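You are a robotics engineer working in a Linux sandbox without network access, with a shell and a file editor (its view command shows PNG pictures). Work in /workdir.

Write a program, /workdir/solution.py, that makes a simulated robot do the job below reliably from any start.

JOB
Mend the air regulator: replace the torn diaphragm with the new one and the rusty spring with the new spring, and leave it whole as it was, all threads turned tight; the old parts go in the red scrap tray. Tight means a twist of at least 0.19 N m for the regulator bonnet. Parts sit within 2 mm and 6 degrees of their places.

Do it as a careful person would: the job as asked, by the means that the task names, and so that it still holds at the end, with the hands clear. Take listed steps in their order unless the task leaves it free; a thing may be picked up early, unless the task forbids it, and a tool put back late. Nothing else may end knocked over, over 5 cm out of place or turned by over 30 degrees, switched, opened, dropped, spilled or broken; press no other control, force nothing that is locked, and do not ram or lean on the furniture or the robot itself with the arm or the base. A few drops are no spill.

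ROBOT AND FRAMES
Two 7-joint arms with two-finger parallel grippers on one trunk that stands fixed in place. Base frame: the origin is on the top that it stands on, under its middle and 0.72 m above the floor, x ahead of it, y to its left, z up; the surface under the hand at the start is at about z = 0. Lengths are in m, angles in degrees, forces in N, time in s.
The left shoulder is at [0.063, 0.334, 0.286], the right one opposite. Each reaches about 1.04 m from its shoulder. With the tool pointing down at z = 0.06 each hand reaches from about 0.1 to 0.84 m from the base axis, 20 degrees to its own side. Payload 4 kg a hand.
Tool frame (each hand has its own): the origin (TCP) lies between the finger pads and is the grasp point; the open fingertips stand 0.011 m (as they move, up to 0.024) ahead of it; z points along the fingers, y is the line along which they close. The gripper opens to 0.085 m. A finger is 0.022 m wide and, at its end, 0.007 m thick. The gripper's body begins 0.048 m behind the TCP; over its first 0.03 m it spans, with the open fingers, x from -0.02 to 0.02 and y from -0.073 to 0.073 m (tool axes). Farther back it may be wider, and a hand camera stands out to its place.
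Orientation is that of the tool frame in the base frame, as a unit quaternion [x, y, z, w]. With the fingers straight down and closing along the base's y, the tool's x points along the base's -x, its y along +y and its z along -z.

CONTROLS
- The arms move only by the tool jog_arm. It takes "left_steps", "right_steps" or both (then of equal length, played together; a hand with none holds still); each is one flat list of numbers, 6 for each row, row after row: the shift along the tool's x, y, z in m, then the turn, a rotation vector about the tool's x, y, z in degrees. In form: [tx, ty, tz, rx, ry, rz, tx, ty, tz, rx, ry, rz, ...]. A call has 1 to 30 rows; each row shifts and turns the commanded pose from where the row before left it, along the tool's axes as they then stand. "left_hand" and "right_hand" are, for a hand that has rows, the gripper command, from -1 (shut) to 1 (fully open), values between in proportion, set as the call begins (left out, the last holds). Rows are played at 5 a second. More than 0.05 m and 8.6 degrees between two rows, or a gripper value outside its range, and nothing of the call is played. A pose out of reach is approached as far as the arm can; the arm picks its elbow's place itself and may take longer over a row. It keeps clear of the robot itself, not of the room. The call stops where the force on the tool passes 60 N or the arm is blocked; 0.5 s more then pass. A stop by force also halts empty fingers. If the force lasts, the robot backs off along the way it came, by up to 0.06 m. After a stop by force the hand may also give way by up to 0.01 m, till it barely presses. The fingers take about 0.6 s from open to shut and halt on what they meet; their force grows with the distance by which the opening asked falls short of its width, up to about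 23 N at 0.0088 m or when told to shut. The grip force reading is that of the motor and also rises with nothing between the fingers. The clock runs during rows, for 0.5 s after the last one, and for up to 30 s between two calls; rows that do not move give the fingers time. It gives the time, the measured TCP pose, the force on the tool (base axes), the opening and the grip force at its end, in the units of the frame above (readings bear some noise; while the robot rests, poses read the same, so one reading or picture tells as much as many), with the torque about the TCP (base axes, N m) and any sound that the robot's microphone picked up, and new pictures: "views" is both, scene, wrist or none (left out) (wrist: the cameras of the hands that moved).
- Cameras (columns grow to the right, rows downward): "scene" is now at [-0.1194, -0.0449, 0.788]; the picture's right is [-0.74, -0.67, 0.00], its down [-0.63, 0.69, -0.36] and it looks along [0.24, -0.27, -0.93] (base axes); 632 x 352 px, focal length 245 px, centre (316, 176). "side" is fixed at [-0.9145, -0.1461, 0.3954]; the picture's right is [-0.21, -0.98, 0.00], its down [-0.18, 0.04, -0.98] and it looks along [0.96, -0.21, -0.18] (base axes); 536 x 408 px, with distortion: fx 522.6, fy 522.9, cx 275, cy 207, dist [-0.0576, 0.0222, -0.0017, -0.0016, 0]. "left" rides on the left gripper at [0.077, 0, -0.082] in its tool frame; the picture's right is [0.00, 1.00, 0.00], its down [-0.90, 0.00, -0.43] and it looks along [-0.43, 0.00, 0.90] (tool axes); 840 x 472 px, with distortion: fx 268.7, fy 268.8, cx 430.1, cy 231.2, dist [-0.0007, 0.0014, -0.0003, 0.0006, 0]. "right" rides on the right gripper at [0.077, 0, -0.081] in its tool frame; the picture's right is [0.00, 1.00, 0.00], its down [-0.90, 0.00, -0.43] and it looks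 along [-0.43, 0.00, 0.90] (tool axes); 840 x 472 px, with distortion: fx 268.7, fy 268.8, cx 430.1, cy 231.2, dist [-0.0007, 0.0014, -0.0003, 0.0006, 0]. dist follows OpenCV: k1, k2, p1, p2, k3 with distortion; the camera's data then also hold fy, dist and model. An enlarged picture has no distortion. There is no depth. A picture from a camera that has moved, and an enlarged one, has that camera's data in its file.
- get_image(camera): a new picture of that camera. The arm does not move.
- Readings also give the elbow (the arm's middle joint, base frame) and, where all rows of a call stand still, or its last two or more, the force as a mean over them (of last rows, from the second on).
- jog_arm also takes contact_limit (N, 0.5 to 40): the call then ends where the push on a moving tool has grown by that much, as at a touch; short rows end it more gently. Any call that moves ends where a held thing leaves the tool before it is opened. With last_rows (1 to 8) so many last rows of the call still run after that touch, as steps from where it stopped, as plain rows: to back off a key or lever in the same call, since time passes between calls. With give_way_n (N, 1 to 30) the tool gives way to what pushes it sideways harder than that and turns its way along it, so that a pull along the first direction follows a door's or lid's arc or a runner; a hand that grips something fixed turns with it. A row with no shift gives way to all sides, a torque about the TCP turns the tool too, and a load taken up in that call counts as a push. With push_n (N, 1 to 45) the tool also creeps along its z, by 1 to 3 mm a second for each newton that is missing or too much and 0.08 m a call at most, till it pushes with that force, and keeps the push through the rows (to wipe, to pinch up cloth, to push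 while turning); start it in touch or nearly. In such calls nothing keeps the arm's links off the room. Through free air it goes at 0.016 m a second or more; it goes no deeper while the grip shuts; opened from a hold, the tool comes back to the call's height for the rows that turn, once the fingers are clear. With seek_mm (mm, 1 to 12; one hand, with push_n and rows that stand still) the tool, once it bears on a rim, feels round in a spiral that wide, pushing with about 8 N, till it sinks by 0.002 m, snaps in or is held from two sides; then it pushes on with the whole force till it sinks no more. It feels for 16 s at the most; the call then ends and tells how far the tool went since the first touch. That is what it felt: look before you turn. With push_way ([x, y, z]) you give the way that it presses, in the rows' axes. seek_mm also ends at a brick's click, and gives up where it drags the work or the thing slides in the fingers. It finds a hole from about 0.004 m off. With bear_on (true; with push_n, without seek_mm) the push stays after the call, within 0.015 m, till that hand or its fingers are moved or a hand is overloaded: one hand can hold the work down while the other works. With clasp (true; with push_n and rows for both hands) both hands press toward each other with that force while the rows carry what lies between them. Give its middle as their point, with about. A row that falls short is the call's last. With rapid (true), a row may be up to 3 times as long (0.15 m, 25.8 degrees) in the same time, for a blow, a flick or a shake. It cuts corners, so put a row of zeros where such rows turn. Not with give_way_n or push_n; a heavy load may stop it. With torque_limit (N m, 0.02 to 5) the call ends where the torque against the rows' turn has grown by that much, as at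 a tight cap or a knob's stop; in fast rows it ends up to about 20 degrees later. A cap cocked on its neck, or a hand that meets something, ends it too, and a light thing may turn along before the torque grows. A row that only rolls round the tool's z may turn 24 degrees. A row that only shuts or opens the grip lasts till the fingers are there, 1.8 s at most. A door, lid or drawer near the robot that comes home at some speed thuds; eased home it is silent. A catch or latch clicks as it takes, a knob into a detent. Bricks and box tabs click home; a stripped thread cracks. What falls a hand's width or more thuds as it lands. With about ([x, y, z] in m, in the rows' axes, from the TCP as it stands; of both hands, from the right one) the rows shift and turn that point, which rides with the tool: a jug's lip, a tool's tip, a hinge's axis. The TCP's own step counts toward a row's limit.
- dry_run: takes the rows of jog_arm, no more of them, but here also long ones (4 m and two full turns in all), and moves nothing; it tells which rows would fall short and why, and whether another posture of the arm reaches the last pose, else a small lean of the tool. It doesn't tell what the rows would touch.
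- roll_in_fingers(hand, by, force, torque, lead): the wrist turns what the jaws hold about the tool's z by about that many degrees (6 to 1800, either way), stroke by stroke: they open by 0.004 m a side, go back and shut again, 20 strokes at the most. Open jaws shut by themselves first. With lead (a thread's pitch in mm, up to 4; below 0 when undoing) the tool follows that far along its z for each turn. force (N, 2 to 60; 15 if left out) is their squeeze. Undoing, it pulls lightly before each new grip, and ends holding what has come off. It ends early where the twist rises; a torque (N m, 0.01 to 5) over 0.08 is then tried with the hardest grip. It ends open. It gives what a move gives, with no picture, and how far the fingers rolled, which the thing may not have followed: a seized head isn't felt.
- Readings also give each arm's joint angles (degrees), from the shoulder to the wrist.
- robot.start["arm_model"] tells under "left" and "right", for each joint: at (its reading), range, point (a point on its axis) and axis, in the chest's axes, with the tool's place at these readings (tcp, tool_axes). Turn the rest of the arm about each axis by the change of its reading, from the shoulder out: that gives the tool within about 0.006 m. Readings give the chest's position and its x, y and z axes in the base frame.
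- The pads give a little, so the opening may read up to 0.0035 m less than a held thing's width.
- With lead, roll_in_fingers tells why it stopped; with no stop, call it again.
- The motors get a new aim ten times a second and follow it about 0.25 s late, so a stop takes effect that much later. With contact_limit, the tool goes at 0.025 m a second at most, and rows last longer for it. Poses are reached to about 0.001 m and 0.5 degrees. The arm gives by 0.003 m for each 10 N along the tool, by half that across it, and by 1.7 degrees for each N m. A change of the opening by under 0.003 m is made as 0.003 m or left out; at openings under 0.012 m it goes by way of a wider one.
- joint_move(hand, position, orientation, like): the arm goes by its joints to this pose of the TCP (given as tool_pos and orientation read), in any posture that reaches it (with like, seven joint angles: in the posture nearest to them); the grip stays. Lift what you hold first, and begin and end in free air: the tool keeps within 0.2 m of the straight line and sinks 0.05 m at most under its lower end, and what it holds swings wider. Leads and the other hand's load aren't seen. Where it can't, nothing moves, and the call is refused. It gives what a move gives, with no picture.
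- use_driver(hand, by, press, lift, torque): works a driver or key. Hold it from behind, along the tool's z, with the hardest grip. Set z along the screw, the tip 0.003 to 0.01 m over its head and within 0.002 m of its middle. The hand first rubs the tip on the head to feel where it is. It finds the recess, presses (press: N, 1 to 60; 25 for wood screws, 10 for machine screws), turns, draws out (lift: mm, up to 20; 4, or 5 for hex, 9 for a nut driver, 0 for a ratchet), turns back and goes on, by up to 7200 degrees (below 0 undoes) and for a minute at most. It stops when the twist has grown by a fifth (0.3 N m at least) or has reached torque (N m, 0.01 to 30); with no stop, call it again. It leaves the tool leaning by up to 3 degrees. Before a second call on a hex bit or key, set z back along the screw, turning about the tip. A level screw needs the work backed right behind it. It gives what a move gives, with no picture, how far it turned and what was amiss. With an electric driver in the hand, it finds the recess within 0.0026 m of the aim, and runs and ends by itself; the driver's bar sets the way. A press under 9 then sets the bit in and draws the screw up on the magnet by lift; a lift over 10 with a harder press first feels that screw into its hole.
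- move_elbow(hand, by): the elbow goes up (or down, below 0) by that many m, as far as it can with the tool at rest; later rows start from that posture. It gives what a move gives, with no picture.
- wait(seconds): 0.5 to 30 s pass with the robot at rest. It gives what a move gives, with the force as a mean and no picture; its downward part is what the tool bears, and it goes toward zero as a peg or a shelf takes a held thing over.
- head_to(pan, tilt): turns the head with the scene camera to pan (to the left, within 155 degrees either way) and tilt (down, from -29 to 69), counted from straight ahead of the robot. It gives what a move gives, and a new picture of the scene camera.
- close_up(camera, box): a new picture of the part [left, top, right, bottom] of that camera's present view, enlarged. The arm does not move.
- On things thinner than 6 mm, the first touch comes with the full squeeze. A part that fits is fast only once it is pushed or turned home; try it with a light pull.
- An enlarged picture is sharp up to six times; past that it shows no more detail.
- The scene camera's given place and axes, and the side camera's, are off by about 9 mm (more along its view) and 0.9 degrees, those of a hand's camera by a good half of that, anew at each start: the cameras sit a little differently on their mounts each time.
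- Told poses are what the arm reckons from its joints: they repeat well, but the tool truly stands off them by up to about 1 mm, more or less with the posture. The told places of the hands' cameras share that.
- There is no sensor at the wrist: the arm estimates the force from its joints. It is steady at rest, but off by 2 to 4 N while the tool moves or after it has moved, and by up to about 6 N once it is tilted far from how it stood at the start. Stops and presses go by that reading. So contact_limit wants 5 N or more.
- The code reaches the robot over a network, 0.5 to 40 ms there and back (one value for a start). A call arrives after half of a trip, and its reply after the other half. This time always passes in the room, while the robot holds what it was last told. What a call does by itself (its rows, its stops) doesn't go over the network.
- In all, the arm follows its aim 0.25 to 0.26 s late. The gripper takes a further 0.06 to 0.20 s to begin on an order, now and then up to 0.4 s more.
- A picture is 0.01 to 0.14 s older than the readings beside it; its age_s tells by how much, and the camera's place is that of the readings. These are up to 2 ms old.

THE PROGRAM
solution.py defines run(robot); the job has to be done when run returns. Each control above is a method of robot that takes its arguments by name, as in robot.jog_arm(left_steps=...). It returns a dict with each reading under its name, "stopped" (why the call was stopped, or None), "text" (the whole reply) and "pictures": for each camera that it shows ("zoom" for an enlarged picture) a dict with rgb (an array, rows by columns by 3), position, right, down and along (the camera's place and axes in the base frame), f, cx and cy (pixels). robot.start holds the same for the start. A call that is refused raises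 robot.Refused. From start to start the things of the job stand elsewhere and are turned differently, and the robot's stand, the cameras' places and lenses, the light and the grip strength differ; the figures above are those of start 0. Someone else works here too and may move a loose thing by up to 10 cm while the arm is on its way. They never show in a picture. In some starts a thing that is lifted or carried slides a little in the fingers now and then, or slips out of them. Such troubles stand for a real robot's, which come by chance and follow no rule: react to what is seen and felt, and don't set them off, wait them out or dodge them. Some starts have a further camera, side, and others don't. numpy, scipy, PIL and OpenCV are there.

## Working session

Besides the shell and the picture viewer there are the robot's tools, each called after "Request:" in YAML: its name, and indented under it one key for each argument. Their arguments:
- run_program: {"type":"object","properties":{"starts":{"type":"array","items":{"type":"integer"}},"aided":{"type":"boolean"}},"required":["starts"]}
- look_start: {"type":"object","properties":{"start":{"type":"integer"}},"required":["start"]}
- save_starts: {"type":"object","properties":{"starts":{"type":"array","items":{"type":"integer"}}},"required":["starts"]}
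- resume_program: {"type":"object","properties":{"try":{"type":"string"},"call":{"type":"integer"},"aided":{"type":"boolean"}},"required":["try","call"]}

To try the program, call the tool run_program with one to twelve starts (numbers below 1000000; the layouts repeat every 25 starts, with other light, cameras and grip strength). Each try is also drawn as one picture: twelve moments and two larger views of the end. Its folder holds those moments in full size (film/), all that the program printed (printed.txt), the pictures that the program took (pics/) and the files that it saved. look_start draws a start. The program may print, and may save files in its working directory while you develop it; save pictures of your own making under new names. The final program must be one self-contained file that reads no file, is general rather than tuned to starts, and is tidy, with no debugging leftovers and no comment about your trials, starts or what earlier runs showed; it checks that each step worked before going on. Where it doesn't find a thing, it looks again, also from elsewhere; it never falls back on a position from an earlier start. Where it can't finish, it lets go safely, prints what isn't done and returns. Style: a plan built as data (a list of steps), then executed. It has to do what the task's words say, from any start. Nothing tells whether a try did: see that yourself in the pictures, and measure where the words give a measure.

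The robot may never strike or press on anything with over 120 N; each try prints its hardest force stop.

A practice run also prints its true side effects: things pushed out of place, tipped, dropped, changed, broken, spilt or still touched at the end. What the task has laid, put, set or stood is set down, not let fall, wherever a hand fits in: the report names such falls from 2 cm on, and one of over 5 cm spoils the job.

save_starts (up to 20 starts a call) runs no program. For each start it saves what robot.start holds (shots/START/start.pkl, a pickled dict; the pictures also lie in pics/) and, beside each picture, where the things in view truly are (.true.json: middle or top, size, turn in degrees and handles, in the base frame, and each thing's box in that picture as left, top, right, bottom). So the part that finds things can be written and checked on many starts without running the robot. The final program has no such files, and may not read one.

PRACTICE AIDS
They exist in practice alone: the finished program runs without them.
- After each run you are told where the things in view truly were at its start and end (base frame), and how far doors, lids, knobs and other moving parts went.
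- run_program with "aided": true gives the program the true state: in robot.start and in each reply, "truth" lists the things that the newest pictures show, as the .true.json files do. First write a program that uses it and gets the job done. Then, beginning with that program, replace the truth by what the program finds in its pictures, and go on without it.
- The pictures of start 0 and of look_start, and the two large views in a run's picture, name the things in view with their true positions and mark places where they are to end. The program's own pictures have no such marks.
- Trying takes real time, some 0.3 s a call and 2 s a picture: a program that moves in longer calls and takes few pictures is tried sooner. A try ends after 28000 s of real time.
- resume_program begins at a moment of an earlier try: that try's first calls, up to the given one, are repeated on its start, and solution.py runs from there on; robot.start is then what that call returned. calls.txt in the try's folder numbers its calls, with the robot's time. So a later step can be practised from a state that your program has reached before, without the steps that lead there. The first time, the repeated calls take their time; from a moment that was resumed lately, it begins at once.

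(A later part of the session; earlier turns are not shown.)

```bash
cd /workdir && cat src/40_survey.py src/50_arm.py
```

```text
# --------------------------------------------------------------------------- finding things on the bench

def bare_bench(picture, unseen):
    """The pixels that surely show the bench's top."""
    smooth = cv2.morphologyEx(picture.levels[..., 0], cv2.MORPH_GRADIENT, np.ones((3, 3), np.uint8)) < 0.2
    mask = (picture.foreign < 0.2) & smooth & ~unseen & (norm(picture.ground) < 1.0)
    mask = cv2.morphologyEx(mask.astype(np.uint8), cv2.MORPH_OPEN, np.ones((5, 5), np.uint8))
    count, labels = cv2.connectedComponents(mask)
    clear_blue = np.bincount(labels[(picture.foreign == 0) & (norm(picture.ground) < 0.65)], minlength=count)
    return (clear_blue > 200)[labels] & (mask > 0)


def fit_outline(picture, likeness, outline, bands, least):
    """The pose on the bench at which an outline encloses what is like the thing (1) and not what is unlike it (-1).

    None unless the inner bands, taken together, are at least that much like it.
    """
    pixels = np.argwhere(likeness > 0.9)[:, ::-1]
    if len(pixels) < 100:
        return None
    likeness = likeness.astype(np.float32)
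    inner = np.vstack([outline(-band) for band in bands])
    outer = np.vstack([outline(band) for band in bands[:2]])
    rim = outline(0)
    tangents = unit(np.roll(rim, -4, 0) - rim)

    def marks(guesses, thinning):
        pos, rot = at_height(guesses, 0)[:, None], about_z(guesses[:, 2]).swapaxes(1, 2)
        within, around = (sample(likeness, picture.project(pos + p[::thinning] @ rot)) for p in (inner, outer))
        edge = picture.contrast(*picture.across(pos + rim[::thinning] @ rot, tangents[::thinning] @ rot), 2.0)
        return (within + 2 * np.minimum(within, 0)).mean(1), np.maximum(-around, -0.3).mean(1), edge.mean(1)

    def score(guesses, thinning):
        return np.array([1, 1, 3]) @ marks(guesses, thinning)

    random = np.random.default_rng(0)
    spots = picture.lift(random.choice(pixels, 12000), random.choice(rim[:, 2:], 12000))
    guesses = np.column_stack([spots[:, :2], random.uniform(-180, 180, 12000)])
    jitter = random.normal(size=(300, 3)) * [0.015, 0.015, 12]
    fits = [evolve(score, guess + jitter, [1] * 10, 15, 120) for guess in guesses[np.argsort(-score(guesses, 5))[:8]]]
    best, _ = max(fits, key=lambda fit: fit[1])
    within, around, edge = marks(best[None], 1)
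    return Pose(at_height(best, 0), about_z(best[2])) if within > least and around > 0.1 else None


def find_tray(picture, unseen):
    return fit_outline(picture, np.clip((picture.redness - 0.6) / 0.3, -1, 1) * ~unseen, TRAY.outline, (0.004, 0.014, 0.035), 0.15)


def find_board(picture, unseen):
    return fit_outline(picture, (2 * picture.foreign - 1) * ~unseen, REGULATOR.outline, (0.004, 0.012, 0.025), 0.3)


def find_leaflet(picture, unseen):
    return fit_outline(picture, (2 * picture.foreign - 1) * ~unseen, LEAFLET.outline, (0.01, 0.025, 0.06, 0.11), 0.1)


def blobs(picture, unseen, height):
    """Where small things stand out from the bench, taking their middles to lie at a height."""
    mask = cv2.morphologyEx(((picture.foreign > 0.5) & ~unseen).astype(np.uint8), cv2.MORPH_OPEN, np.ones((3, 3), np.uint8))
    _, _, stats, middles = cv2.connectedComponentsWithStats(mask)
    spots = picture.lift(middles, height)
    scale = picture.scale(spots)
    return spots[(stats[:, cv2.CC_STAT_AREA] > (0.011 * scale) ** 2) & (stats[:, 2:4].max(1) < 0.13 * scale)]


# --------------------------------------------------------------------------- the arms

class Arm:
    """One arm with its hand and camera. `aim` is the commanded pose, `pose` the measured one."""

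    def __init__(self, robot, hand):
        self.robot, self.hand = robot, hand
        self.chain = Chain(robot.start, hand)
        self.note(robot.start)
        self.home, self.aim = self.q, self.pose
        self.lens = robot.start["pictures"][hand]
        self.told_camera = self.pose.inverse().then(told_pose(self.lens))
        self.mount = Pose(np.zeros(3))
        self.held = self.grasp = None

    def note(self, reply):
        position, orientation, angles, self.width, force, torque = (reply[f"{self.hand}_{name}"] for name in (
            "tool_pos", "orientation", "joint angles", "width", "wrist_force", "wrist_torque"))
        self.pose = Pose(np.array(position), Rotation.from_quat(orientation).as_matrix())
        self.q, self.force, self.torque = np.array(angles), np.array(force), np.array(torque)
        return reply["stopped"]

    def in_tool(self):
        """The balls of the hand and of what it holds."""
        balls = hand_balls(self.width)
        if self.held:
            foot = self.grasp.inner(circle(self.held.shape.radius - 0.003, 0.006, 10))
            balls = np.vstack([balls, np.column_stack([foot, np.full(10, 0.008)])])
        return balls

    def balls(self, q):
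        return self.chain.balls(q, self.in_tool())

    def follow(self, path, count, **limits):
        """Plays a path, a function from 0..1 to poses, in so many rows; tells whether something stopped the tool."""
        rows = []
        for goal in zip(*path(np.linspace(0, 1, count + 1)[1:])):
            way = self.aim.inverse().then(Pose(*goal))
            row = np.r_[way.pos.round(4), Rotation.from_matrix(way.rot).as_rotvec(degrees=True).round(2)]
            self.aim = self.aim.changed(np.r_[row[:3], np.radians(row[3:])])
            rows += row.tolist()
        stopped = self.note(self.robot.jog_arm(**{f"{self.hand}_steps": rows}, **limits))
        if stopped:
            poses = path(np.linspace(0, 1, 500))
            self.aim = poses.at((norm(poses.pos - self.pose.pos) + 0.03 * norm(poses.rot - self.pose.rot).sum(1)).argmin())
        if norm(self.aim.pos - self.pose.pos) > 0.008:
            self.aim = self.pose
            raise Trouble(f"the {self.hand} arm did not follow")
        return bool(stopped)

    def glide(self, goal, step=0.01, **limits):
        start = self.aim
        shift, rotvec = goal.pos - start.pos, Rotation.from_matrix(start.rot.T @ goal.rot).as_rotvec()
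        count = int(np.clip(np.ceil(max(norm(shift) / step, norm(rotvec) / 0.1)), 1, 30))
        return self.follow(lambda t: Pose(start.pos + shift * t[:, None], start.rot @ turn(rotvec * t[:, None])), count, **limits)

    def twist(self, axis, degrees, rise=0.0, step=8.0, **limits):
        """Turns the tool about an upright axis, anticlockwise as seen from above."""
        start = Pose(self.aim.pos - axis, self.aim.rot)
        return self.follow(lambda t: Pose(axis + UP * rise * t[:, None], about_z(degrees * t)).then(start),
                           int(np.clip(np.ceil(abs(degrees) / step), 1, 30)), **limits)

    def swing(self, q, goal=None):
        """By the joints to a posture, or to the pose that this posture stands for."""
        self.aim = goal or self.chain.pose(q)
        if self.note(self.robot.joint_move(hand=self.hand, position=self.aim.pos.tolist(), like=q.tolist(),
                                           orientation=Rotation.from_matrix(self.aim.rot).as_quat().tolist())):
            self.aim = self.pose
            raise Trouble(f"the {self.hand} arm was stopped on its way")

    def open_to(self, width):
        self.note(self.robot.jog_arm(**{f"{self.hand}_steps": [0] * 6, f"{self.hand}_hand": 2 * width / FULL_OPENING - 1}))

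    def holds(self, part):
        return abs(self.width - part.shape.width) < 0.003

    def hides(self, eye, points):
        return behind_solid(self.pose.inner(eye), self.pose.inner(points), lambda p: finger_distance(p, self.width))

    def view(self, pose):
        return View(self.lens, pose.then(self.told_camera).then(self.mount))

    def glance(self):
        return Picture(self.robot.get_image(camera=self.hand)["pictures"][self.hand], self.mount)

    def close_up(self, points):
        box = self.view(self.pose).box_around(points)
        return Picture(self.robot.close_up(camera=self.hand, box=box)["pictures"]["zoom"], self.mount)

    def calibrate(self):
        """Learns from the look of its own fingers how the camera truly sits on the hand."""
        self.open_to(0.05)
        self.note(self.robot.wait(seconds=0.5))
        edges, spread = finger_edges(self.width), spread_of([0.005, 0.005, 0.007], (0.35, 0.35), 0.35)
        picture = self.close_up(self.pose.outer(grid((-0.02, 0.025), (-0.05, 0.05), (-0.03, 0.035))))
        change, support = polish_edges(picture, edges, self.pose, spread, search_edges(picture, edges, self.pose, spread))
        camera = self.told_camera.then(self.mount)
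        self.mount = self.told_camera.inverse().then(Pose(np.zeros(3)).changed(change).inverse()).then(camera)
        return support


class Station(NamedTuple):
    """A way for an arm to reach a part. The spot is turned to the hand's side, the posture hovers over it,
    and down there the hand is free to turn by the sweep."""
    mark: float
    arm: Arm
    spot: Pose
    grasp: Pose
    posture: np.ndarray
    sweep: float


class Room:
    """Where everything has been seen to stand, and which moves that leaves free."""

    def __init__(self, arms):
        self.arms, self.places = arms, {}
        self.bench = self.walls = None
        balls = np.vstack([arm.balls(arm.q) for arm in arms])
        self.known_free = balls[:, :3] + circle(balls[:, 3] + 0.04, 0, 8)

    def bound(self, bench):
        """The arms are kept over the bench and within the space that they took up at the start."""
        self.bench = ConvexHull(bench[:, :2])
        self.walls = ConvexHull(np.vstack([bench, *self.known_free])[:, :2])

    def robot_balls(self):
        return np.vstack([MAST] + [arm.balls(arm.q) for arm in self.arms])

    def distance(self, points, ignore=()):
        """How far points lie outside the room left for the things."""
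        return np.min([points[..., 2] * 0 + 1] + [thing.distance(pose.inner(points)) - thing.margin
                                                  for thing, pose in self.places.items() if thing not in ignore], axis=0)

    def spare(self, arm, q, in_tool, ignore=()):
        """For each posture and moving ball, its distance from anything it must not touch; the other arm is at home."""
        balls = arm.chain.balls(q, in_tool)
        link = np.r_[arm.chain.link, np.full(len(in_tool), 7)]
        centres, radii = balls[:, link > 1, :3], balls[0, link > 1, 3]
        robot = np.vstack([MAST] + [other.balls(other.home) for other in self.arms if other is not arm])
        to_robot = (cdist(centres.reshape(-1, 3), robot[:, :3]) - robot[:, 3]).min(1).reshape(centres.shape[:2])
        own = balls[:, None, link < 3]
        to_own = np.where(link[link > 1, None] > link[link < 3] + 2, norm(centres[:, :, None] - own[..., :3]) - own[..., 3], 1)
        return np.min([np.minimum(to_robot, to_own.min(2)) - 0.01, centres[..., 2], depth_inside(self.walls, centres),
                       self.distance(centres, ignore)], axis=0) - radii

    def station(self, arm, shape, spots, grasp, ignore, turning=False, costs=(0.0,)):
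        """The best way to bring a grasp down on one of the spots; it is free if its mark is above zero."""
        which, yaws, sweeps = grid(np.arange(len(spots)), np.arange(0, 360, 10), (STROKE, -STROKE) if turning else [0]).T
        spots = Pose(*map(np.array, zip(*spots))).at(which).spun(yaws)
        postures, reached = arm.chain.posture(spots.then(grasp).raised(shape.hover))
        marks = np.where(reached, np.minimum(arm.chain.spare_angle(postures) / 15, 1), -9)
        in_tool, q = hand_balls(shape.width + APPROACH_GAP), postures.copy()
        for height, turned in [(shape.hover, 0), (shape.hover / 2, 0), (0, 0)] + [(0, i / 8) for i in range(1, 9) if turning]:
            free = np.flatnonzero(marks > 0)
            if len(free):
                goal = spots.at(free).spun(turned * sweeps[free]).then(grasp).raised(height)
                for _ in range(3):
                    q[free], error = arm.chain.step(q[free], goal)
                spare = self.spare(arm, q[free], in_tool, ignore)
                spare[:, -FINGER_BALLS:] *= 5
                marks[free] = np.min([marks[free], spare.min(1) / 0.02, arm.chain.spare_angle(q[free]) / 15, 2 - error / 1e-3], axis=0)
        marks = np.where(marks > 0, marks * np.exp(-np.take(costs, which) - abs(postures - arm.q).max(1) / 1000), marks)
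        best = marks.argmax()
        return Station(marks[best], arm, spots.at(best), grasp, postures[best], sweeps[best])

    def lookouts(self, arm, middle, count):
        """Free postures with the hand well above the bench around a point."""
        x, y, z, yaw, tilt = np.random.default_rng(0).uniform((-0.25, -0.3, 0.16, 0, -35), (0.3, 0.3, 0.45, 360, 35), (count, 5)).T
        q, reached = arm.chain.posture(Pose(vec(x + middle[0], y + middle[1], z), tool_frame(yaw, tilt)))
        q = q[reached & (arm.chain.spare_angle(q) > 0)]
        return q[self.spare(arm, q, arm.in_tool()).min(1) > 0.025]

    def lookout(self, points, weights, ignore):
        """The arm and posture whose camera sees most of the points, and how well it sees each."""
        options = []
        for arm in self.arms:
            other = np.vstack([MAST] + [other.balls(other.home) for other in self.arms if other is not arm])
            postures = np.vstack([arm.q, self.lookouts(arm, np.average(points, 0, weights), 300)])
            for q, pose, balls in zip(postures, zip(*arm.chain.pose(postures)), arm.balls(postures)):
                view = arm.view(Pose(*pose))
                eye = view.camera.pos
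                quality = (view.shows(points, 30) * np.clip((unit(eye - points)[:, 2] - 0.55) / 0.3, 0, 1)
                           * np.clip((0.6 - norm(eye - points)) / 0.2, 0, 1))
                if quality @ weights > 0.3 * max([mark for mark, *_ in options], default=0):
                    seen = np.flatnonzero(quality)
                    quality[seen] *= ~(behind_balls(eye, points[seen], np.vstack([other, balls]))
                                       | behind_solid(eye, points[seen], lambda p: self.distance(p[:, ::3], ignore), 0.004))
                    options.append((quality @ weights * (1 if (q == arm.q).all() else 0.9 - abs(q - arm.q).max() / 2000), arm, q, quality))
        return max(options, key=lambda option: option[0])[1:]

    def choose_homes(self):
        """Gives each arm a posture to wait in, far from where the other one has to reach."""
        for arm, other in (self.arms, self.arms[::-1]):
            goals = np.array([at_height(pose.pos, 0) for thing, pose in self.places.items() if thing is not LEAFLET])
            work = np.vstack([*np.linspace(goals, goals + 0.45 * UP, 6), *np.linspace(goals + 0.45 * UP, other.chain.shoulder, 6)])
            postures = np.vstack([arm.home, self.lookouts(arm, arm.chain.shoulder + vec(0.25, 0), 1500)])
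            centres = arm.balls(postures)[:, np.count_nonzero(arm.chain.link < 2):, :3]
            gaps = cdist(centres.reshape(-1, 3), work).min(1).reshape(len(postures), -1)
            crowding = np.exp(-gaps / 0.08).sum(1) + np.exp(-self.spare(arm, postures, arm.in_tool()).min(1) / 0.04) * 5
            arm.home = postures[(crowding + abs(postures - arm.q).max(1) / 300).argmin()]

    def toll(self, arm, start, end, least):
        """What a swing costs beyond its time: much if it is barred, a little where it passes close to things."""
        q = np.linspace(start, end, int(abs(end - start)[:6].max() + abs(end - start)[6] / 4) + 2)
        if self.spare(arm, q[::8], arm.in_tool()).min() < least:
            return BARRED
        spare, tool = self.spare(arm, q, arm.in_tool()).min(1), arm.chain.pose(q).pos
        strays = norm(tool - np.linspace(tool[0], tool[-1], len(q))).max() > 0.15 or tool[:, 2].min() < tool[[0, -1], 2].min() - 0.035
        return BARRED if strays or spare.min() < least else 30 * np.maximum(0.025 - spare, 0).sum()

    def route(self, arm, goal):
        """The postures through which the arm swings to a goal, quickly and with room to spare."""
        ends = lifted = np.array([arm.q, goal])
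        poses = arm.chain.pose(ends)
        near = [*(ends + np.random.default_rng(0).normal(size=(40, 1, 7)) * [8, 8, 5, 10, 15, 15, 25])]
        for height in np.arange(0.04, 0.21, 0.04):
            for _ in range(3):
                lifted, _ = arm.chain.step(lifted, poses.raised(height))
            near.append(lifted)
        near = np.vstack(near)
        near = near[(arm.chain.spare_angle(near) > -3) & (self.spare(arm, near, arm.in_tool()).min(1) > 0.005)]
        nodes = np.vstack([ends, near, self.lookouts(arm, poses.pos.mean(0), 500)])
        least = min(self.spare(arm, ends, arm.in_tool()).min() - 0.001, 0.002)
        costs, checked, best = cdist(nodes, nodes, "chebyshev") / SWING_SPEED + 1.5, {}, (BARRED, None)
        for count in range(2000):
            lengths, before = dijkstra(costs, indices=0, return_predecessors=True)
            if lengths[1] >= best[0] * (1 - count / 400 * (best[0] < BARRED)):
                break
            path = [1]
            while path[0]:
                path.insert(0, before[path[0]])
            legs = list(zip(path, path[1:]))
            for leg in set(legs) - checked.keys():
                checked[leg] = self.toll(arm, *nodes[[*leg]], least)
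                costs[leg] += checked[leg]
            best = min(best, (sum(costs[leg] for leg in legs), nodes[path[1:]]), key=lambda route: route[0])
        if best[0] >= BARRED:
            raise Trouble(f"the {arm.hand} arm has no free way")
        return best[1]

    def travel(self, arm, posture, pose=None):
        """Sends the other arm home and this one to a posture."""
        for mover, goal, goal_pose in [(other, other.home, None) for other in self.arms if other is not arm] + [(arm, posture, pose)]:
            if abs(mover.q - goal).max() > 2 or goal_pose:
                *between, last = self.route(mover, goal)
                for q in between:
                    mover.swing(q)
                mover.swing(last, goal_pose)
```

```bash
cd /workdir && cat src/60_job.py dev/logger.py build.sh
```

```text
# --------------------------------------------------------------------------- the job

TILTS = {0: 1.0, 10: 0.95, 20: 0.85, 30: 0.7, 40: 0.5, -10: 0.7, -20: 0.5, -30: 0.35}
SURE = 0.2
GUARD = 10


class Mechanic:
    """The steps of the job. Each checks its result, raises Trouble if that is wrong, and can then be begun again."""

    def __init__(self, robot):
        self.robot = robot
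        self.arms = [Arm(robot, "left"), Arm(robot, "right")]
        self.room = Room(self.arms)
        self.places = self.room.places
        self.bare = None

    # ---- looking

    def calibrate_cameras(self):
        for arm in self.arms:
            if arm.calibrate() < 0.4:
                raise Trouble(f"the {arm.hand} camera does not show its fingers clearly")

    def map_bench(self):
        for pan in (0, -40, 40):
            picture = Picture(self.robot.head_to(pan=pan, tilt=69)["pictures"]["scene"], Pose(np.zeros(3)))
            unseen = picture.covered_by(self.room.robot_balls(), 0.003)
            self.bare = picture.ground[bare_bench(picture, unseen)]
            unseen |= ~picture.area_of(self.bare)
            for fixture, find in ((TRAY, find_tray), (REGULATOR, find_board), (LEAFLET, find_leaflet)):
                pose = find(picture, unseen)
                if pose:
                    self.places[fixture] = pose
                    unseen |= self.area_of(picture, fixture, 0.01)
            if REGULATOR in self.places:
                return self.room.bound(self.bare)
        raise Trouble("the regulator is not to be seen")

    def area_of(self, picture, thing, slack):
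        if isinstance(thing, Part):
            return picture.area_of(self.places[thing].outer(thing.shape.bounds(slack)))
        rim = thing.outline(slack)
        area = picture.area_of(self.places[thing].outer(np.vstack([rim, at_height(rim, 0)])))
        if thing is REGULATOR:
            area |= picture.area_of(self.places[thing].outer(np.vstack([rectangle(0.14, 0.08, z, slack) for z in (0, 0.06)])))
        return area

    def unseen_in(self, picture, but):
        """The pixels that show the robot, the things already known, or no part of the bench."""
        unseen = picture.covered_by(self.room.robot_balls(), 0) | (depth_inside(self.room.bench, picture.ground) < -0.02)
        for thing in self.places.keys() - but:
            unseen |= self.area_of(picture, thing, thing.margin)
        return unseen

    def search(self, thing, points, weights, recognise):
        """Looks from ever new places at the points where a thing may be, until it is recognised."""
        for _ in range(6):
            arm, posture, quality = self.room.lookout(points, weights, {thing})
            self.room.travel(arm, posture)
            if recognise(arm, arm.glance()):
                return
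            weights = weights * (1 - 0.9 * quality)
        raise Trouble(f"the {thing.name} is not to be seen")

    def bench_spots(self, near, reach):
        spots = near + grid(*[np.arange(-reach, reach, 0.02)] * 2, [0])
        return spots[(norm(spots - near) < reach) & (depth_inside(self.room.bench, spots) > 0)]

    def locate_regulator(self):
        """Measures the board and the bonnet, and corrects what the head camera saw by the difference."""
        rough = self.places[REGULATOR]

        def recognise(arm, picture):
            board = find_board(picture, picture.covered_by(self.room.robot_balls(), 0) | (norm(picture.ground - rough.pos) > 0.16))
            bonnet = board and self.measure(arm, BONNET, board.raised(BONNET.shape.seat), spread_of([0.003, 0.006, 0.0005]))
            if not bonnet:
                return False
            shift = board.pos - rough.pos
            self.places.update({thing: Pose(pose.pos + shift, pose.rot) for thing, pose in self.places.items()})
            self.places[REGULATOR] = board.spun(180 * (board.inner(bonnet.pos)[1] > 0))
            self.bare = self.bare + shift
            self.room.bound(self.bare)
            for part in (NECK, TORN_DIAPHRAGM, RUSTY_SPRING, BUTTON, BONNET):
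                self.places[part] = Pose(at_height(bonnet.pos, part.shape.seat))
            return True

        points = rough.outer(np.vstack([REGULATOR.outline(0.02), rectangle(0.06, 0.06, 0.1)]))
        self.search(REGULATOR, points, np.ones(len(points)), recognise)

    def locate_tray(self):
        def recognise(arm, picture):
            unseen = picture.covered_by(self.room.robot_balls(), 0)
            tray = find_tray(picture, unseen)
            if tray:
                self.places[TRAY] = tray
            return tray and sample((~unseen).astype(np.float32), picture.project(tray.outer(TRAY.outline(0)))).mean() > 0.8

        if TRAY in self.places:
            points = self.places[TRAY].outer(TRAY.outline(0.02))
        else:
            points = self.bench_spots(self.places[REGULATOR].pos, 0.5)
        self.search(TRAY, points, np.ones(len(points)), recognise)

    def locate(self, part):
        """Finds a part that stands on the bench."""
        known = part in self.places
        near = at_height(self.places.pop(part).pos if known else self.places[REGULATOR].pos, 0)

        def recognise(arm, picture):
            spots = blobs(picture, self.unseen_in(picture, set()), part.shape.height / 2)
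            for spot in sorted(spots[norm(spots - near) < 0.45], key=lambda spot: norm(spot - near))[:6]:
                pose = self.measure(arm, part, Pose(at_height(spot, 0)), spread_of([0.004, 0.004, 0.0003]))
                if pose:
                    self.places[part] = pose
                    return True
            return False

        points = self.bench_spots(near, 0.35)
        points = points[self.room.distance(points + 0.005 * UP) > 0.01] + 0.01 * UP
        self.search(part, points, np.exp(-(norm(points - near) / (0.1 if known else 0.2)) ** 2), recognise)

    def measure(self, arm, part, guess, spread, picture=None):
        """The pose of a part near a guess, as the hand's camera sees it, or None."""
        picture = picture or arm.close_up(guess.outer(part.shape.bounds(0.003 + 2 * spread[:3].max())))
        eye = picture.camera.pos

        def hidden(points):
            if arm.held in (None, part):
                return arm.hides(eye, points)
            held = arm.pose.then(arm.grasp.inverse())
            return arm.hides(eye, points) | behind_solid(held.inner(eye), held.inner(points), arm.held.distance)

        pose, support = measure(picture, part.shape, guess, spread, hidden)
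        return pose if support > SURE else None

    # ---- handling

    def stack(self, place):
        """The parts that stand on top of each other at a place."""
        return {thing for thing, pose in self.places.items() if isinstance(thing, Part) and norm((pose.pos - place.pos)[:2]) < 0.008}

    def seat(self, part):
        return Pose(at_height(self.places[NECK].pos, part.shape.seat))

    def free_spots(self, part):
        """Places on the bare bench near the regulator, well away from everything, and how unwelcome each is."""
        middle = at_height(self.places[NECK].pos, 0)
        spots = self.bench_spots(middle, 0.4)
        seen = cdist(spots, self.bare[::5]).min(1) < 0.015
        robot = self.room.robot_balls()
        room = np.min([self.room.distance(spots + 0.01 * UP, {part}), (cdist(spots, robot[:, :3]) - robot[:, 3]).min(1),
                       depth_inside(self.room.bench, spots)], axis=0) - part.shape.radius
        costs = norm(spots - middle) / 0.5 + np.maximum(0.07 - room, 0) / 0.03
        best = [i for i in np.argsort(costs) if seen[i] and room[i] > 0.015][:240:5]
        return [Pose(spot) for spot in spots[best]], (costs[best] - costs[best[0]]) / 2

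    def tray_spots(self, part):
        spots = self.places[TRAY].outer(grid((-0.02, 0, 0.02), (-0.04, -0.02, 0, 0.02, 0.04), [TRAY_FLOOR]))
        room = self.room.distance(spots + 0.005 * UP, {part}) - part.shape.radius
        return [Pose(spot) for spot in spots[room > 0.008]], np.maximum(0.025 - room[room > 0.008], 0) / 0.03

    def approach(self, station, shape):
        self.room.travel(station.arm, station.posture, station.spot.then(station.grasp).raised(shape.hover))

    def choose(self, part, onward=None, turning=False):
        """The station at which to take a part, such that the same grasp serves for where it goes next."""
        place, best, best_mark = self.places[part], None, 0
        options = [(self.room.station(arm, part.shape, [place], part.shape.grasp(tilt), self.stack(place), turning), liking)
                   for arm in self.arms for tilt, liking in TILTS.items()]
        for station, liking in sorted(options, key=lambda option: -option[0].mark * option[1]):
            if station.mark * liking > best_mark:
                mark = min(station.mark, onward(station.arm, station.grasp).mark if onward else 1) * liking
                if mark > best_mark:
                    best, best_mark = station._replace(mark=mark), mark
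        if not best:
            raise Trouble(f"no hand can get at the {part.name}")
        return best

    def take(self, part, station):
        """Comes down on a part and shuts the fingers on it."""
        arm, shape = station.arm, part.shape
        arm.open_to(shape.width + APPROACH_GAP)
        self.approach(station, shape)
        place = self.measure(arm, part, station.spot, spread_of([0.002, 0.002, 0.0005]))
        if not place:
            if NECK not in self.stack(station.spot):
                self.locate(part)
            raise Trouble(f"the {part.name} is not where it was")
        self.places[part] = place
        goal = place.then(station.grasp)
        arm.glide(goal.raised(shape.hover * 0.8))
        if arm.glide(goal, step=0.005, contact_limit=GUARD):
            raise Trouble(f"the fingers met something over the {part.name}")
        arm.open_to(0)
        if not arm.holds(part):
            arm.open_to(shape.width + APPROACH_GAP)
            raise Trouble(f"the fingers missed the {part.name}")
        offset = arm.pose.inner(place.pos + UP * shape.pinch)[1] * arm.pose.rot[:, 1]
        arm.held, arm.grasp = part, Pose(place.pos - offset, place.rot).inverse().then(arm.pose)
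        return arm

    def fetch(self, part, onward):
        """The arm that holds the part, lifted; it takes the part first if need be."""
        arm = next((arm for arm in self.arms if arm.held is part), None)
        if not arm:
            arm = self.take(part, self.choose(part, onward))
            del self.places[part]
            arm.glide(arm.aim.raised(part.shape.hover), step=0.005)
        self.check_hold(arm)
        return arm

    def check_hold(self, arm):
        part = arm.held
        if not arm.holds(part):
            self.places[part] = arm.pose.then(arm.grasp.inverse())
            arm.held = None
            self.locate(part)
            raise Trouble(f"the {part.name} slipped from the fingers")

    def bring(self, part, onward):
        """Carries a part over its goal and measures how it then sits in the fingers."""
        arm = self.fetch(part, onward)
        station = onward(arm, arm.grasp)
        if station.mark <= 0:
            raise Trouble(f"the hand cannot bring the {part.name} to its place")
        self.approach(station, part.shape)
        self.check_hold(arm)
        guess = arm.pose.then(arm.grasp.inverse())
        held = self.measure(arm, part, guess, spread_of([0.0015, 0.0002, 0.002], (0.3, 2)))
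        if held:
            arm.grasp = held.inverse().then(arm.pose)
        return station

    def lower(self, arm, spot, entry):
        """Feels the held part down onto a spot; gives the height that it stays above it."""
        goal = spot.then(arm.grasp)
        arm.glide(goal.raised(arm.held.shape.hover * 0.8))
        if not arm.glide(goal.raised(entry + 0.006), step=0.005, contact_limit=GUARD):
            goal = Pose(goal.pos + at_height(goal.pos - arm.pose.pos, 0) / 2, goal.rot)
            arm.glide(goal.raised(entry + 0.003))
            arm.glide(goal.raised(-0.004), step=0.001, contact_limit=5)
        return arm.pose.pos[2] - goal.pos[2]

    def release(self, arm):
        part, place = arm.held, arm.pose.then(arm.grasp.inverse())
        arm.open_to(part.shape.width + APPROACH_GAP)
        arm.held, self.places[part] = None, place
        arm.glide(arm.aim.raised(part.shape.hover))
        return place

    def put_down(self, part, spots, costs):
        _, arm, spot, *_ = self.bring(part, lambda arm, grasp: self.room.station(arm, part.shape, spots, grasp, {part}, costs=costs))
        if self.lower(arm, spot, 0) > 0.004:
            raise Trouble(f"something is in the way under the {part.name}")
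        self.release(arm)
        self.places[part] = self.measure(arm, part, spot, spread_of([0.002, 0.002, 0.0005]))
        if not self.places[part]:
            self.places[part] = spot
            self.locate(part)

    def lay_aside(self, part):
        self.put_down(part, *self.free_spots(part))

    def scrap(self, part):
        self.put_down(part, *self.tray_spots(part))

    def set_on(self, part, turning=False):
        """Brings a part down into the regulator; gives the station and the height left above its seat."""
        ignore = self.stack(self.places[NECK]) | {part}
        station = self.bring(part, lambda arm, grasp: self.room.station(arm, part.shape, [self.seat(part)], grasp, ignore, turning))
        neck = self.measure(station.arm, NECK, self.places[NECK], spread_of([0.001, 0.001, 0.0005]))
        if neck:
            self.places[NECK] = neck
        return station, self.lower(station.arm, Pose(self.seat(part).pos, station.spot.rot), part.shape.entry)

    def fit(self, part):
        station, left = self.set_on(part)
        if left > 0.002:
            raise Trouble(f"the {part.name} does not go home")
        self.release(station.arm)
        pose = self.measure(station.arm, part, self.seat(part), spread_of([0.001, 0.001, 0.001], (1.5, 1.5)))

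    def turn_to(self, station, angle, lead=0.0, **limits):
        """Turns the hand about the bonnet to an angle within the station's sweep, rising by the lead for a full turn."""
        arm = station.arm
        degrees = angle - wrap(yaw_of(arm.aim) - yaw_of(station.spot.then(station.grasp)))
        return abs(degrees) > 3 and arm.twist(arm.aim.then(arm.grasp.inverse()).pos, degrees, degrees / 360 * lead, **limits)

    def stroke(self, station, sense, **limits):
        """Takes a new grip on the bonnet and turns it along its thread, outward for a sense of 1, inward for -1."""
        start, end = sorted((0, station.sweep))[::sense]
        station.arm.open_to(BONNET.shape.width + APPROACH_GAP)
        self.turn_to(station, start)
        station.arm.open_to(0)
        return self.turn_to(station, end, THREAD_PITCH, **limits)

    def make_room(self):
        self.room.choose_homes()

    def unscrew(self):
        station = self.choose(BONNET, turning=True)
        arm = self.take(BONNET, station)
        for count in range(1, 25):
            self.stroke(station, 1)
            if count >= 13:
                start = arm.aim
                if not arm.glide(start.raised(0.012), step=0.002, contact_limit=7):
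                    del self.places[BONNET]
                    self.turn_to(station, 0)
                    arm.glide(arm.aim.raised(BONNET.shape.hover - 0.012), step=0.005)
                    return
                arm.glide(start)
        raise Trouble("the bonnet does not come off")

    def screw_on(self):
        station, left = self.set_on(BONNET, turning=True)
        for count in range(24):
            if self.stroke(station, -1, torque_limit=0.3):
                break
        station.arm.open_to(BONNET.shape.width + APPROACH_GAP)
        self.turn_to(station, 0)
        self.release(station.arm)

    def withdraw(self):
        for arm in self.arms:
            self.room.travel(arm, arm.home)

    def back_off(self):
        """After a trouble: lifts each hand that stands low."""
        for arm in self.arms:
            if self.room.spare(arm, arm.q[None], arm.in_tool()).min() < 0:
                arm.glide(arm.aim.raised(0.05))


PLAN = [
    ("calibrate the hand cameras", Mechanic.calibrate_cameras),
    ("map the bench", Mechanic.map_bench),
    ("locate the regulator", Mechanic.locate_regulator),
    ("locate the scrap tray", Mechanic.locate_tray),
    ("locate the new diaphragm", Mechanic.locate, NEW_DIAPHRAGM),
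    ("locate the new spring", Mechanic.locate, NEW_SPRING),
    ("choose where the idle arm waits", Mechanic.make_room),
    ("unscrew the bonnet", Mechanic.unscrew),
    ("lay the bonnet aside", Mechanic.lay_aside, BONNET),
    ("lay the spring button aside", Mechanic.lay_aside, BUTTON),
    ("scrap the rusty spring", Mechanic.scrap, RUSTY_SPRING),
    ("scrap the torn diaphragm", Mechanic.scrap, TORN_DIAPHRAGM),
    ("fit the new diaphragm", Mechanic.fit, NEW_DIAPHRAGM),
    ("fit the new spring", Mechanic.fit, NEW_SPRING),
    ("put the spring button back", Mechanic.fit, BUTTON),
    ("screw the bonnet on tight", Mechanic.screw_on),
    ("take the hands away", Mechanic.withdraw),
]
ATTEMPTS = 3


def run(robot):
    mechanic = Mechanic(robot)
    for index, (words, step, *arguments) in enumerate(PLAN):
        for _ in range(ATTEMPTS):
            try:
                step(mechanic, *arguments)
                print(f"Done: {words}.")
                break
            except (Trouble, robot.Refused) as trouble:
                print(f"Trouble while trying to {words}: {trouble}.")
                mechanic.back_off()
        else:
            print("Not done: " + "; ".join(words for words, *_ in PLAN[index:]) + ".")
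            return


# ======================= development logging (never part of the final program)
import pickle, time, os
np.set_printoptions(precision=4, suppress=True, linewidth=220)
_run, _measure, _mm = run, measure, Mechanic.measure
LOG = dict(truth={}, t=0, n=0, calls=0)
def _tr(name):
    t = LOG['truth'].get(name)
    return t and f"{t.get('centre') or t.get('top')} z{t['foot_top_z']} yaw{t['yaw']} tilt{t['tilt']} @{t['t']:.0f}"
class Proxy:
    def __init__(s, r): s.r = r; s.start = r.start; s.Refused = r.Refused; s.see(r.start)
    def see(s, r):
        LOG['t'] = r.get('time_s', LOG['t'])
        for t in r.get('truth', []): LOG['truth'][t['name']] = dict(t, t=LOG['t'])
    def __getattr__(s, name):
        def call(**kw):
            r = getattr(s.r, name)(**kw); s.see(r); LOG['calls'] += 1
            if name in ('close_up', 'get_image'): LOG['raw'] = list(r['pictures'].values())[0]; return r
            h = kw.get('hand') or ('left' if 'left_steps' in kw else 'right')
            extra = [l for l in r['text'].split('\n') if not l.startswith(('left_', 'right_', 'chest', 'head', 'time_s', 'truth')) and 'joints allow' not in l and l.strip()]
            opts = {k: round(v, 3) for k, v in kw.items() if isinstance(v, (int, float))}
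            st = np.reshape(kw.get(h + '_steps', [0] * 6), (-1, 6))
            R = Rotation.from_quat(r[h + '_orientation']).as_matrix()
            print(f"  #{LOG['calls']} {r['time_s']:.1f} {name[:5]} {h[0]} n{len(st)} {opts} p={np.array(r[h+'_tool_pos'])} yaw={np.degrees(np.arctan2(R[0,1],-R[1,1])):.1f} tilt={np.degrees(np.arctan2(-R[2,0],-R[2,2])):.1f} F={r[h+'_wrist_force']} T={r[h+'_wrist_torque']} w={r[h+'_width']} g={r[h+'_gripper_force']}"
                  + (f" q={r[h+'_joint angles']}" if name == 'joint_move' else '') + (f" STOP {r['stopped']}" if r['stopped'] else ''), *extra)
            return r
        return call
def measure(picture, shape, pose, spread, hidden):
    LOG['m'] = _measure(picture, shape, pose, spread, hidden); return LOG['m']
def _logged(self, arm, part, guess, spread, *a, **k):
    t0 = time.process_time(); out = _mm(self, arm, part, guess, spread, *a, **k); pose, sup = LOG['m']
    name = 'regulator bonnet' if part is NECK else part.name; t = LOG['truth'].get(name); err = ''
    if part is NECK and 'axis' in LOG: err = (pose.pos - LOG['axis']) * 1000
    elif t:
        c = np.array(t.get('centre') or t['top']); H = dict(diap=.018, spri=.035, butt=.016, bonn=.074)[name.split()[-1][:4]]
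        if part is BONNET and 'axis' not in LOG: LOG['axis'] = at_height(c, .056)
        err = (pose.outer(UP * H / 2) - at_height(c, np.mean(t['foot_top_z']))) * 1000
    print(f"  M{LOG['n']} {part.name}{' HELD' if arm.held is part else ''} sup={sup:.2f} {'ok' if out else 'NO'} pos={pose.pos} tilt={np.degrees(np.arccos(min(pose.rot[2,2],1))):.1f} moved={((pose.pos-guess.pos)*1000).round(1)} err={np.round(err,1) if len(err) else ''} truth={_tr(name) if part is not NECK else ''} cpu={time.process_time()-t0:.1f}")
    raw = dict(LOG['raw']); raw['rgb'] = cv2.imencode('.png', raw['rgb'])[1]
    with open('measures.pkl', 'ab') as f:
        pickle.dump(dict(n=LOG['n'], t=LOG['t'], raw=raw, mount=tuple(arm.mount), pose=tuple(arm.pose), width=arm.width, hand=arm.hand, held=arm.held and arm.held.name, grasp=arm.grasp and tuple(arm.grasp),
                         part=part.name, guess=tuple(guess), spread=spread, found=tuple(pose), support=sup, truth=dict(LOG['truth']), axis=LOG.get('axis')), f)
    LOG['n'] += 1
    return out
Mechanic.measure = _logged
_ch = Mechanic.choose
def _choose(self, part, *a, **k):
    s = _ch(self, part, *a, **k); print(f"  CHOOSE {part.name} {s.arm.hand} mark={s.mark:.2f} tilt={np.degrees(np.arctan2(-s.grasp.rot[2,0],-s.grasp.rot[2,2])):.0f}"); return s
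Mechanic.choose = _choose
def run(robot):
    try: _run(Proxy(robot))
    finally:
        for n in LOG['truth']: print('END', n, _tr(n))
        print(' ' * 2100)
#!/bin/bash
cd /workdir; python - "$@" <<'PY'
import glob,sys
s='\n\n\n'.join(open(f).read().strip('\n') for f in sorted(glob.glob('src/*.py')))+'\n'
for f in sys.argv[1:]: s+=open(f).read()
open('solution.py','w').write(s); compile(s,'solution.py','exec'); print(len(s.split('\n')),'lines')
PY
```

```bash
cd /workdir && ls runs/019_start0 runs/019_start0/* | head -40; cut -c1-260 runs/019_start0/printed.txt | tail -n 70
```

```text
runs/019_start0/calls.txt
runs/019_start0/film.png
runs/019_start0/measures.pkl
runs/019_start0/printed.txt
runs/019_start0/solution.py

runs/019_start0:
calls.txt
film
film.png
measures.pkl
pics
printed.txt
solution.py

runs/019_start0/film:
00_0s.png
01_21s.png
02_44s.png
03_68s.png
04_88s.png
05_108s.png
06_132s.png
07_157s.png
08_186s.png
09_235s.png
10_276s.png
11_308s.png

runs/019_start0/pics:
000_left.json
000_left.png
000_right.json
000_right.png
000_scene.json
000_scene.png
000_side.json
000_side.png
003_zoom.json
003_zoom.png
  #135 247.2 joint r n1 {} p=[ 0.1585 -0.1662  0.1878] yaw=50.8 tilt=20.9 F=[2.9, 1.1, -0.9] T=[-0.18, 0.56, 0.04] w=0.0244 g=0.1 q=[54.0, 10.8, -2.2, 124.2, -1.5, 65.8, -4.5]
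  #136 248.6 joint r n1 {} p=[ 0.0977 -0.2016  0.1462] yaw=69.8 tilt=30.2 F=[3.3, 1.8, -1.1] T=[-0.39, 0.63, -0.07] w=0.0244 g=0.0 q=[70.0, 18.3, -1.9, 131.6, -0.3, 60.3, -2.0]
  M15 torn diaphragm sup=0.30 ok pos=[ 0.0952 -0.2071  0.0628] tilt=0.0 moved=[-0.9  0.  -0.2] err=[ 0.2  0.9 -0.2] truth=[0.095, -0.208, 0.072] z[0.063, 0.081] yaw-45.0 tilt0 @249 cpu=0.2
  #138 249.7 jog_a r n2 {} p=[ 0.0968 -0.2014  0.136 ] yaw=69.8 tilt=30.2 F=[1.1, 3.0, -0.3] T=[-0.44, 0.29, 0.18] w=0.0244 g=0.0
  #139 252.0 jog_a r n9 {'contact_limit': 10} p=[ 0.0967 -0.2014  0.096 ] yaw=69.6 tilt=30.2 F=[2.2, 1.9, -0.1] T=[-0.25, 0.39, 0.1] w=0.0244 g=0.1
  #140 253.1 jog_a r n1 {'right_hand': -1.0} p=[ 0.0975 -0.2017  0.096 ] yaw=70.3 tilt=30.1 F=[3.9, 1.7, 0.7] T=[-0.4, 0.18, 0.1] w=0.0141 g=22.6
  #141 255.8 jog_a r n11 {} p=[ 0.0974 -0.2007  0.146 ] yaw=70.2 tilt=30.1 F=[1.7, 1.1, -2.8] T=[-0.5, 0.35, -0.06] w=0.0141 g=22.7
  #142 259.0 joint r n1 {} p=[ 0.2542 -0.413   0.1872] yaw=69.3 tilt=33.7 F=[0.5, 2.1, -2.2] T=[-0.62, 0.29, 0.04] w=0.0141 g=22.6 q=[18.5, 11.0, 1.9, 132.9, 29.9, 61.5, 32.3]
  #143 261.0 joint r n1 {} p=[ 0.2829 -0.512   0.0871] yaw=50.3 tilt=30.1 F=[0.9, 2.1, -1.0] T=[-0.33, 0.42, 0.13] w=0.0141 g=22.8 q=[-11.1, 30.6, 0.1, 128.3, 39.7, 43.8, 26.9]
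  M16 torn diaphragm HELD sup=0.37 ok pos=[ 0.2784 -0.516   0.0541] tilt=0.5 moved=[-0.7  0.6  0.1] err=[-0.6  1.  -0.4] truth=[0.279, -0.517, 0.063] z[0.054, 0.073] yaw-65.0 tilt0 @261 cpu=0.1
  #145 262.1 jog_a r n2 {} p=[ 0.2837 -0.5121  0.0768] yaw=50.2 tilt=30.8 F=[-0.4, 2.3, -0.9] T=[-0.35, 0.16, 0.3] w=0.0141 g=23.1
  #146 264.0 jog_a r n7 {'contact_limit': 10} p=[ 0.2832 -0.5126  0.0433] yaw=50.2 tilt=30.8 F=[1.5, 1.3, -0.2] T=[-0.22, 0.3, 0.14] w=0.0141 g=22.8
  #147 264.7 jog_a r n1 {} p=[ 0.2836 -0.5125  0.0398] yaw=50.2 tilt=30.8 F=[0.3, 2.3, 0.1] T=[-0.27, -0.02, 0.38] w=0.0141 g=22.9
  #148 266.6 jog_a r n7 {'contact_limit': 5} p=[ 0.2837 -0.5122  0.0366] yaw=50.2 tilt=30.8 F=[0.6, 1.9, 0.9] T=[-0.2, 0.1, 0.37] w=0.0141 g=23.5 STOP stopped in row 7 (right hand): the force on the tool changed by as much as was asked; the commanded pose now 
  #149 267.5 jog_a r n1 {'right_hand': -0.435} p=[ 0.2837 -0.5122  0.0365] yaw=50.2 tilt=30.8 F=[0.3, 1.6, 0.4] T=[-0.21, 0.09, 0.35] w=0.0235 g=0.0
  #150 269.0 jog_a r n5 {} p=[ 0.2841 -0.5118  0.0868] yaw=50.3 tilt=30.7 F=[-0.3, 1.2, -1.4] T=[-0.38, 0.08, 0.14] w=0.0235 g=0.0
  M17 torn diaphragm sup=0.38 ok pos=[ 0.2794 -0.5162  0.0037] tilt=0.0 moved=[ 0.5  0.4 -0.3] err=[-0.6  1.8 -0.3] truth=[0.28, -0.518, 0.013] z[0.004, 0.022] yaw-66.0 tilt0 @269 cpu=0.2
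Done: scrap the torn diaphragm.
  CHOOSE new diaphragm right mark=0.35 tilt=40
  #152 269.9 jog_a r n1 {'right_hand': -0.435} p=[ 0.2839 -0.5119  0.0864] yaw=50.2 tilt=30.8 F=[-0.4, 1.2, -1.5] T=[-0.38, 0.08, 0.14] w=0.0235 g=0.1
  #153 272.0 joint r n1 {} p=[ 0.1757 -0.3959  0.0821] yaw=10.3 tilt=40.0 F=[2.7, -0.7, 1.0] T=[0.15, 0.26, 0.22] w=0.0235 g=0.2 q=[-5.8, 36.0, -0.1, 131.9, 13.2, 51.9, 4.1]
  M18 new diaphragm sup=0.40 ok pos=[ 0.1682 -0.3974 -0.0002] tilt=0.0 moved=[ 0.5  0.3 -0.2] err=[ 1.2  1.6 -0.2] truth=[0.167, -0.399, 0.009] z[0.0, 0.018] yaw-72.0 tilt0 @272 cpu=0.2
  #155 273.1 jog_a r n2 {} p=[ 0.1767 -0.3961  0.0717] yaw=9.8 tilt=40.2 F=[1.0, -0.3, 3.6] T=[0.04, -0.1, 0.16] w=0.0235 g=0.0
  #156 275.2 jog_a r n8 {'contact_limit': 10} p=[ 0.1763 -0.3958  0.0322] yaw=9.8 tilt=40.2 F=[0.9, 2.5, 3.7] T=[-0.32, -0.05, 0.5] w=0.0235 g=0.1
  #157 276.3 jog_a r n1 {'right_hand': -1.0} p=[ 0.1763 -0.3958  0.0321] yaw=9.9 tilt=40.1 F=[1.1, 2.6, 3.8] T=[-0.34, 0.01, 0.48] w=0.0141 g=23.1
  #158 278.8 jog_a r n10 {} p=[ 0.1765 -0.3961  0.0817] yaw=9.9 tilt=40.0 F=[1.0, 2.1, -1.2] T=[-0.32, 0.4, 0.26] w=0.0141 g=23.2
  #159 281.3 joint r n1 {} p=[ 0.2029 -0.3537  0.1872] yaw=69.3 tilt=33.9 F=[1.1, 1.4, -3.8] T=[-0.47, 0.31, 0.06] w=0.0141 g=22.6 q=[32.6, 9.0, -1.3, 135.9, 21.1, 65.3, 21.3]
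  #160 283.4 joint r n1 {} p=[ 0.1    -0.2001  0.145 ] yaw=59.9 tilt=40.1 F=[0.7, 2.5, -1.7] T=[-0.38, 0.13, 0.1] w=0.0141 g=22.7 q=[63.5, 26.9, -2.1, 125.9, -2.8, 67.2, -3.6]
  M19 new diaphragm HELD sup=0.29 ok pos=[ 0.0946 -0.2084  0.1127] tilt=0.3 moved=[-1.3 -1.2  0. ] err=[-0.4  0.6 -0.3] truth=[0.095, -0.209, 0.122] z[0.113, 0.131] yaw-22.0 tilt0 @283 cpu=0.2
  M20 regulator's neck sup=0.18 NO pos=[ 0.0959 -0.2068  0.0557] tilt=0.0 moved=[-0.2  0.4 -0.3] err=[ 0.9  2.2 -0.3] truth= cpu=0.1
  #163 284.6 jog_a r n2 {} p=[ 0.1015 -0.199   0.1354] yaw=60.0 tilt=39.8 F=[0.2, 2.5, -0.6] T=[-0.32, 0.12, 0.3] w=0.0141 g=22.7
  #164 286.3 jog_a r n6 {'contact_limit': 10} p=[ 0.1012 -0.1994  0.1065] yaw=59.8 tilt=39.8 F=[2.0, 0.8, -0.9] T=[-0.14, 0.36, 0.21] w=0.0141 g=22.9
  #165 287.0 jog_a r n1 {} p=[ 0.1014 -0.1991  0.1035] yaw=59.8 tilt=39.8 F=[1.7, 1.4, 0.7] T=[-0.08, 0.35, 0.24] w=0.0141 g=23.1
  #166 289.3 jog_a r n12 {'contact_limit': 5} p=[ 0.1011 -0.1999  0.0981] yaw=59.8 tilt=39.8 F=[1.5, 2.0, 0.8] T=[-0.24, 0.36, 0.12] w=0.0141 g=23.1 STOP stopped in row 9 (right hand): the force on the tool changed by as much as was asked; the commanded pose n
Trouble while trying to fit the new diaphragm: the new diaphragm does not go home.
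  #167 290.8 jog_a r n5 {} p=[ 0.1017 -0.1988  0.1486] yaw=59.8 tilt=39.8 F=[0.4, 1.7, -2.6] T=[-0.41, 0.31, 0.17] w=0.0141 g=22.5
  #168 291.6 joint r n1 {} p=[ 0.1017 -0.199   0.1456] yaw=59.8 tilt=39.8 F=[1.4, 2.6, -0.5] T=[-0.41, 0.22, 0.25] w=0.0141 g=22.7 q=[62.6, 26.7, -2.7, 125.8, -2.7, 67.2, -3.7]
  M21 new diaphragm HELD sup=0.36 ok pos=[ 0.0969 -0.2057  0.1132] tilt=5.0 moved=[0.6 1.4 0. ] err=[-0.6  0.7 -0.3] truth=[0.097, -0.207, 0.123] z[0.111, 0.134] yaw-22.0 tilt6 @292 cpu=0.2
  M22 regulator's neck sup=0.18 NO pos=[ 0.0962 -0.2067  0.0554] tilt=0.0 moved=[ 0.1  0.4 -0.6] err=[ 1.2  2.3 -0.6] truth= cpu=0.1
  #171 292.8 jog_a r n2 {} p=[ 0.1027 -0.1984  0.1344] yaw=59.8 tilt=44.8 F=[1.3, 1.3, 0.7] T=[-0.05, 0.16, 0.14] w=0.0141 g=22.5
  #172 294.5 jog_a r n6 {'contact_limit': 10} p=[ 0.1026 -0.1982  0.1055] yaw=59.9 tilt=44.7 F=[0.6, 1.2, 1.5] T=[0.06, 0.1, 0.33] w=0.0141 g=22.7
  #173 295.2 jog_a r n1 {} p=[ 0.1026 -0.1981  0.1025] yaw=59.8 tilt=44.6 F=[1.3, 2.0, 0.7] T=[-0.03, 0.13, 0.3] w=0.0141 g=22.7
  #174 297.5 jog_a r n13 {'contact_limit': 5} p=[ 0.1021 -0.1986  0.0976] yaw=59.8 tilt=44.6 F=[0.7, 0.2, 1.0] T=[0.1, 0.1, 0.28] w=0.0141 g=22.9 STOP stopped in row 9 (right hand): the force on the tool changed by as much as was asked; the commanded pose now 
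Trouble while trying to fit the new diaphragm: the new diaphragm does not go home.
  #175 299.0 jog_a r n5 {} p=[ 0.1023 -0.1985  0.1474] yaw=59.8 tilt=44.6 F=[-0.4, 0.1, -2.8] T=[-0.17, 0.16, 0.19] w=0.0141 g=22.9
  #176 299.8 joint r n1 {} p=[ 0.1028 -0.198   0.1445] yaw=59.9 tilt=44.7 F=[-0.3, 0.4, -0.8] T=[-0.13, 0.02, 0.34] w=0.0141 g=22.7 q=[62.6, 30.9, -2.0, 123.0, -3.0, 70.6, -2.4]
  M23 new diaphragm HELD sup=0.42 ok pos=[ 0.097  -0.2058  0.1137] tilt=3.5 moved=[0.7 1.1 0.7] err=[-0.3  1.7 -0.3] truth=[0.097, -0.208, 0.123] z[0.112, 0.134] yaw-22.0 tilt4 @300 cpu=0.2
  M24 regulator's neck sup=0.18 NO pos=[ 0.0965 -0.2068  0.0554] tilt=0.0 moved=[ 0.4  0.4 -0.6] err=[ 1.5  2.2 -0.6] truth= cpu=0.1
  #179 301.0 jog_a r n2 {} p=[ 0.1028 -0.1979  0.1332] yaw=59.7 tilt=47.9 F=[-1.0, 0.9, 0.9] T=[-0.04, -0.03, 0.53] w=0.0141 g=22.6
  #180 302.7 jog_a r n6 {'contact_limit': 10} p=[ 0.103  -0.198   0.1041] yaw=59.8 tilt=48.1 F=[2.5, 1.1, 0.7] T=[-0.04, 0.31, 0.11] w=0.0141 g=23.2
  #181 303.4 jog_a r n1 {} p=[ 0.1027 -0.1979  0.1012] yaw=59.7 tilt=47.9 F=[1.8, 2.2, 0.8] T=[-0.2, 0.13, 0.29] w=0.0141 g=22.8
  #182 305.9 jog_a r n13 {'contact_limit': 5} p=[ 0.1024 -0.198   0.0959] yaw=59.6 tilt=48.5 F=[-0.8, 2.0, -0.1] T=[-0.34, 0.32, 0.27] w=0.0141 g=22.9 STOP stopped in row 10 (right hand): the force on the tool changed by as much as was asked; the commanded pos
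Trouble while trying to fit the new diaphragm: the new diaphragm does not go home.
  #183 307.6 jog_a r n6 {} p=[ 0.103  -0.1975  0.1457] yaw=59.7 tilt=48.3 F=[1.2, 1.2, -3.6] T=[-0.36, 0.38, 0.17] w=0.0141 g=22.9
Not done: fit the new diaphragm; fit the new spring; put the spring button back; screw the bonnet on tight; take the hands away.
END new diaphragm [0.097, -0.208, 0.125] z[0.113, 0.137] yaw-22.0 tilt6 @308
END new spring [0.194, -0.158, 0.017] z[0.0, 0.034] yaw166.0 tilt0 @308
END regulator bonnet [0.278, -0.287, 0.037] z[0.0, 0.074] yaw59.0 tilt0 @308
Traceback (most recent call last):
  File "solution.py", line 1348, in run
    for n in LOG['truth']: print('END', n, _tr(n))
                                           ~~~^^^
  File "solution.py", line 1304, in _tr
    return t and f"{t.get('centre') or t.get('top')} z{t['foot_top_z']} yaw{t['yaw']} tilt{t['tilt']} @{t['t']:.0f}"
                                                       ~^^^^^^^^^^^^^^
KeyError: 'foot_top_z'
```

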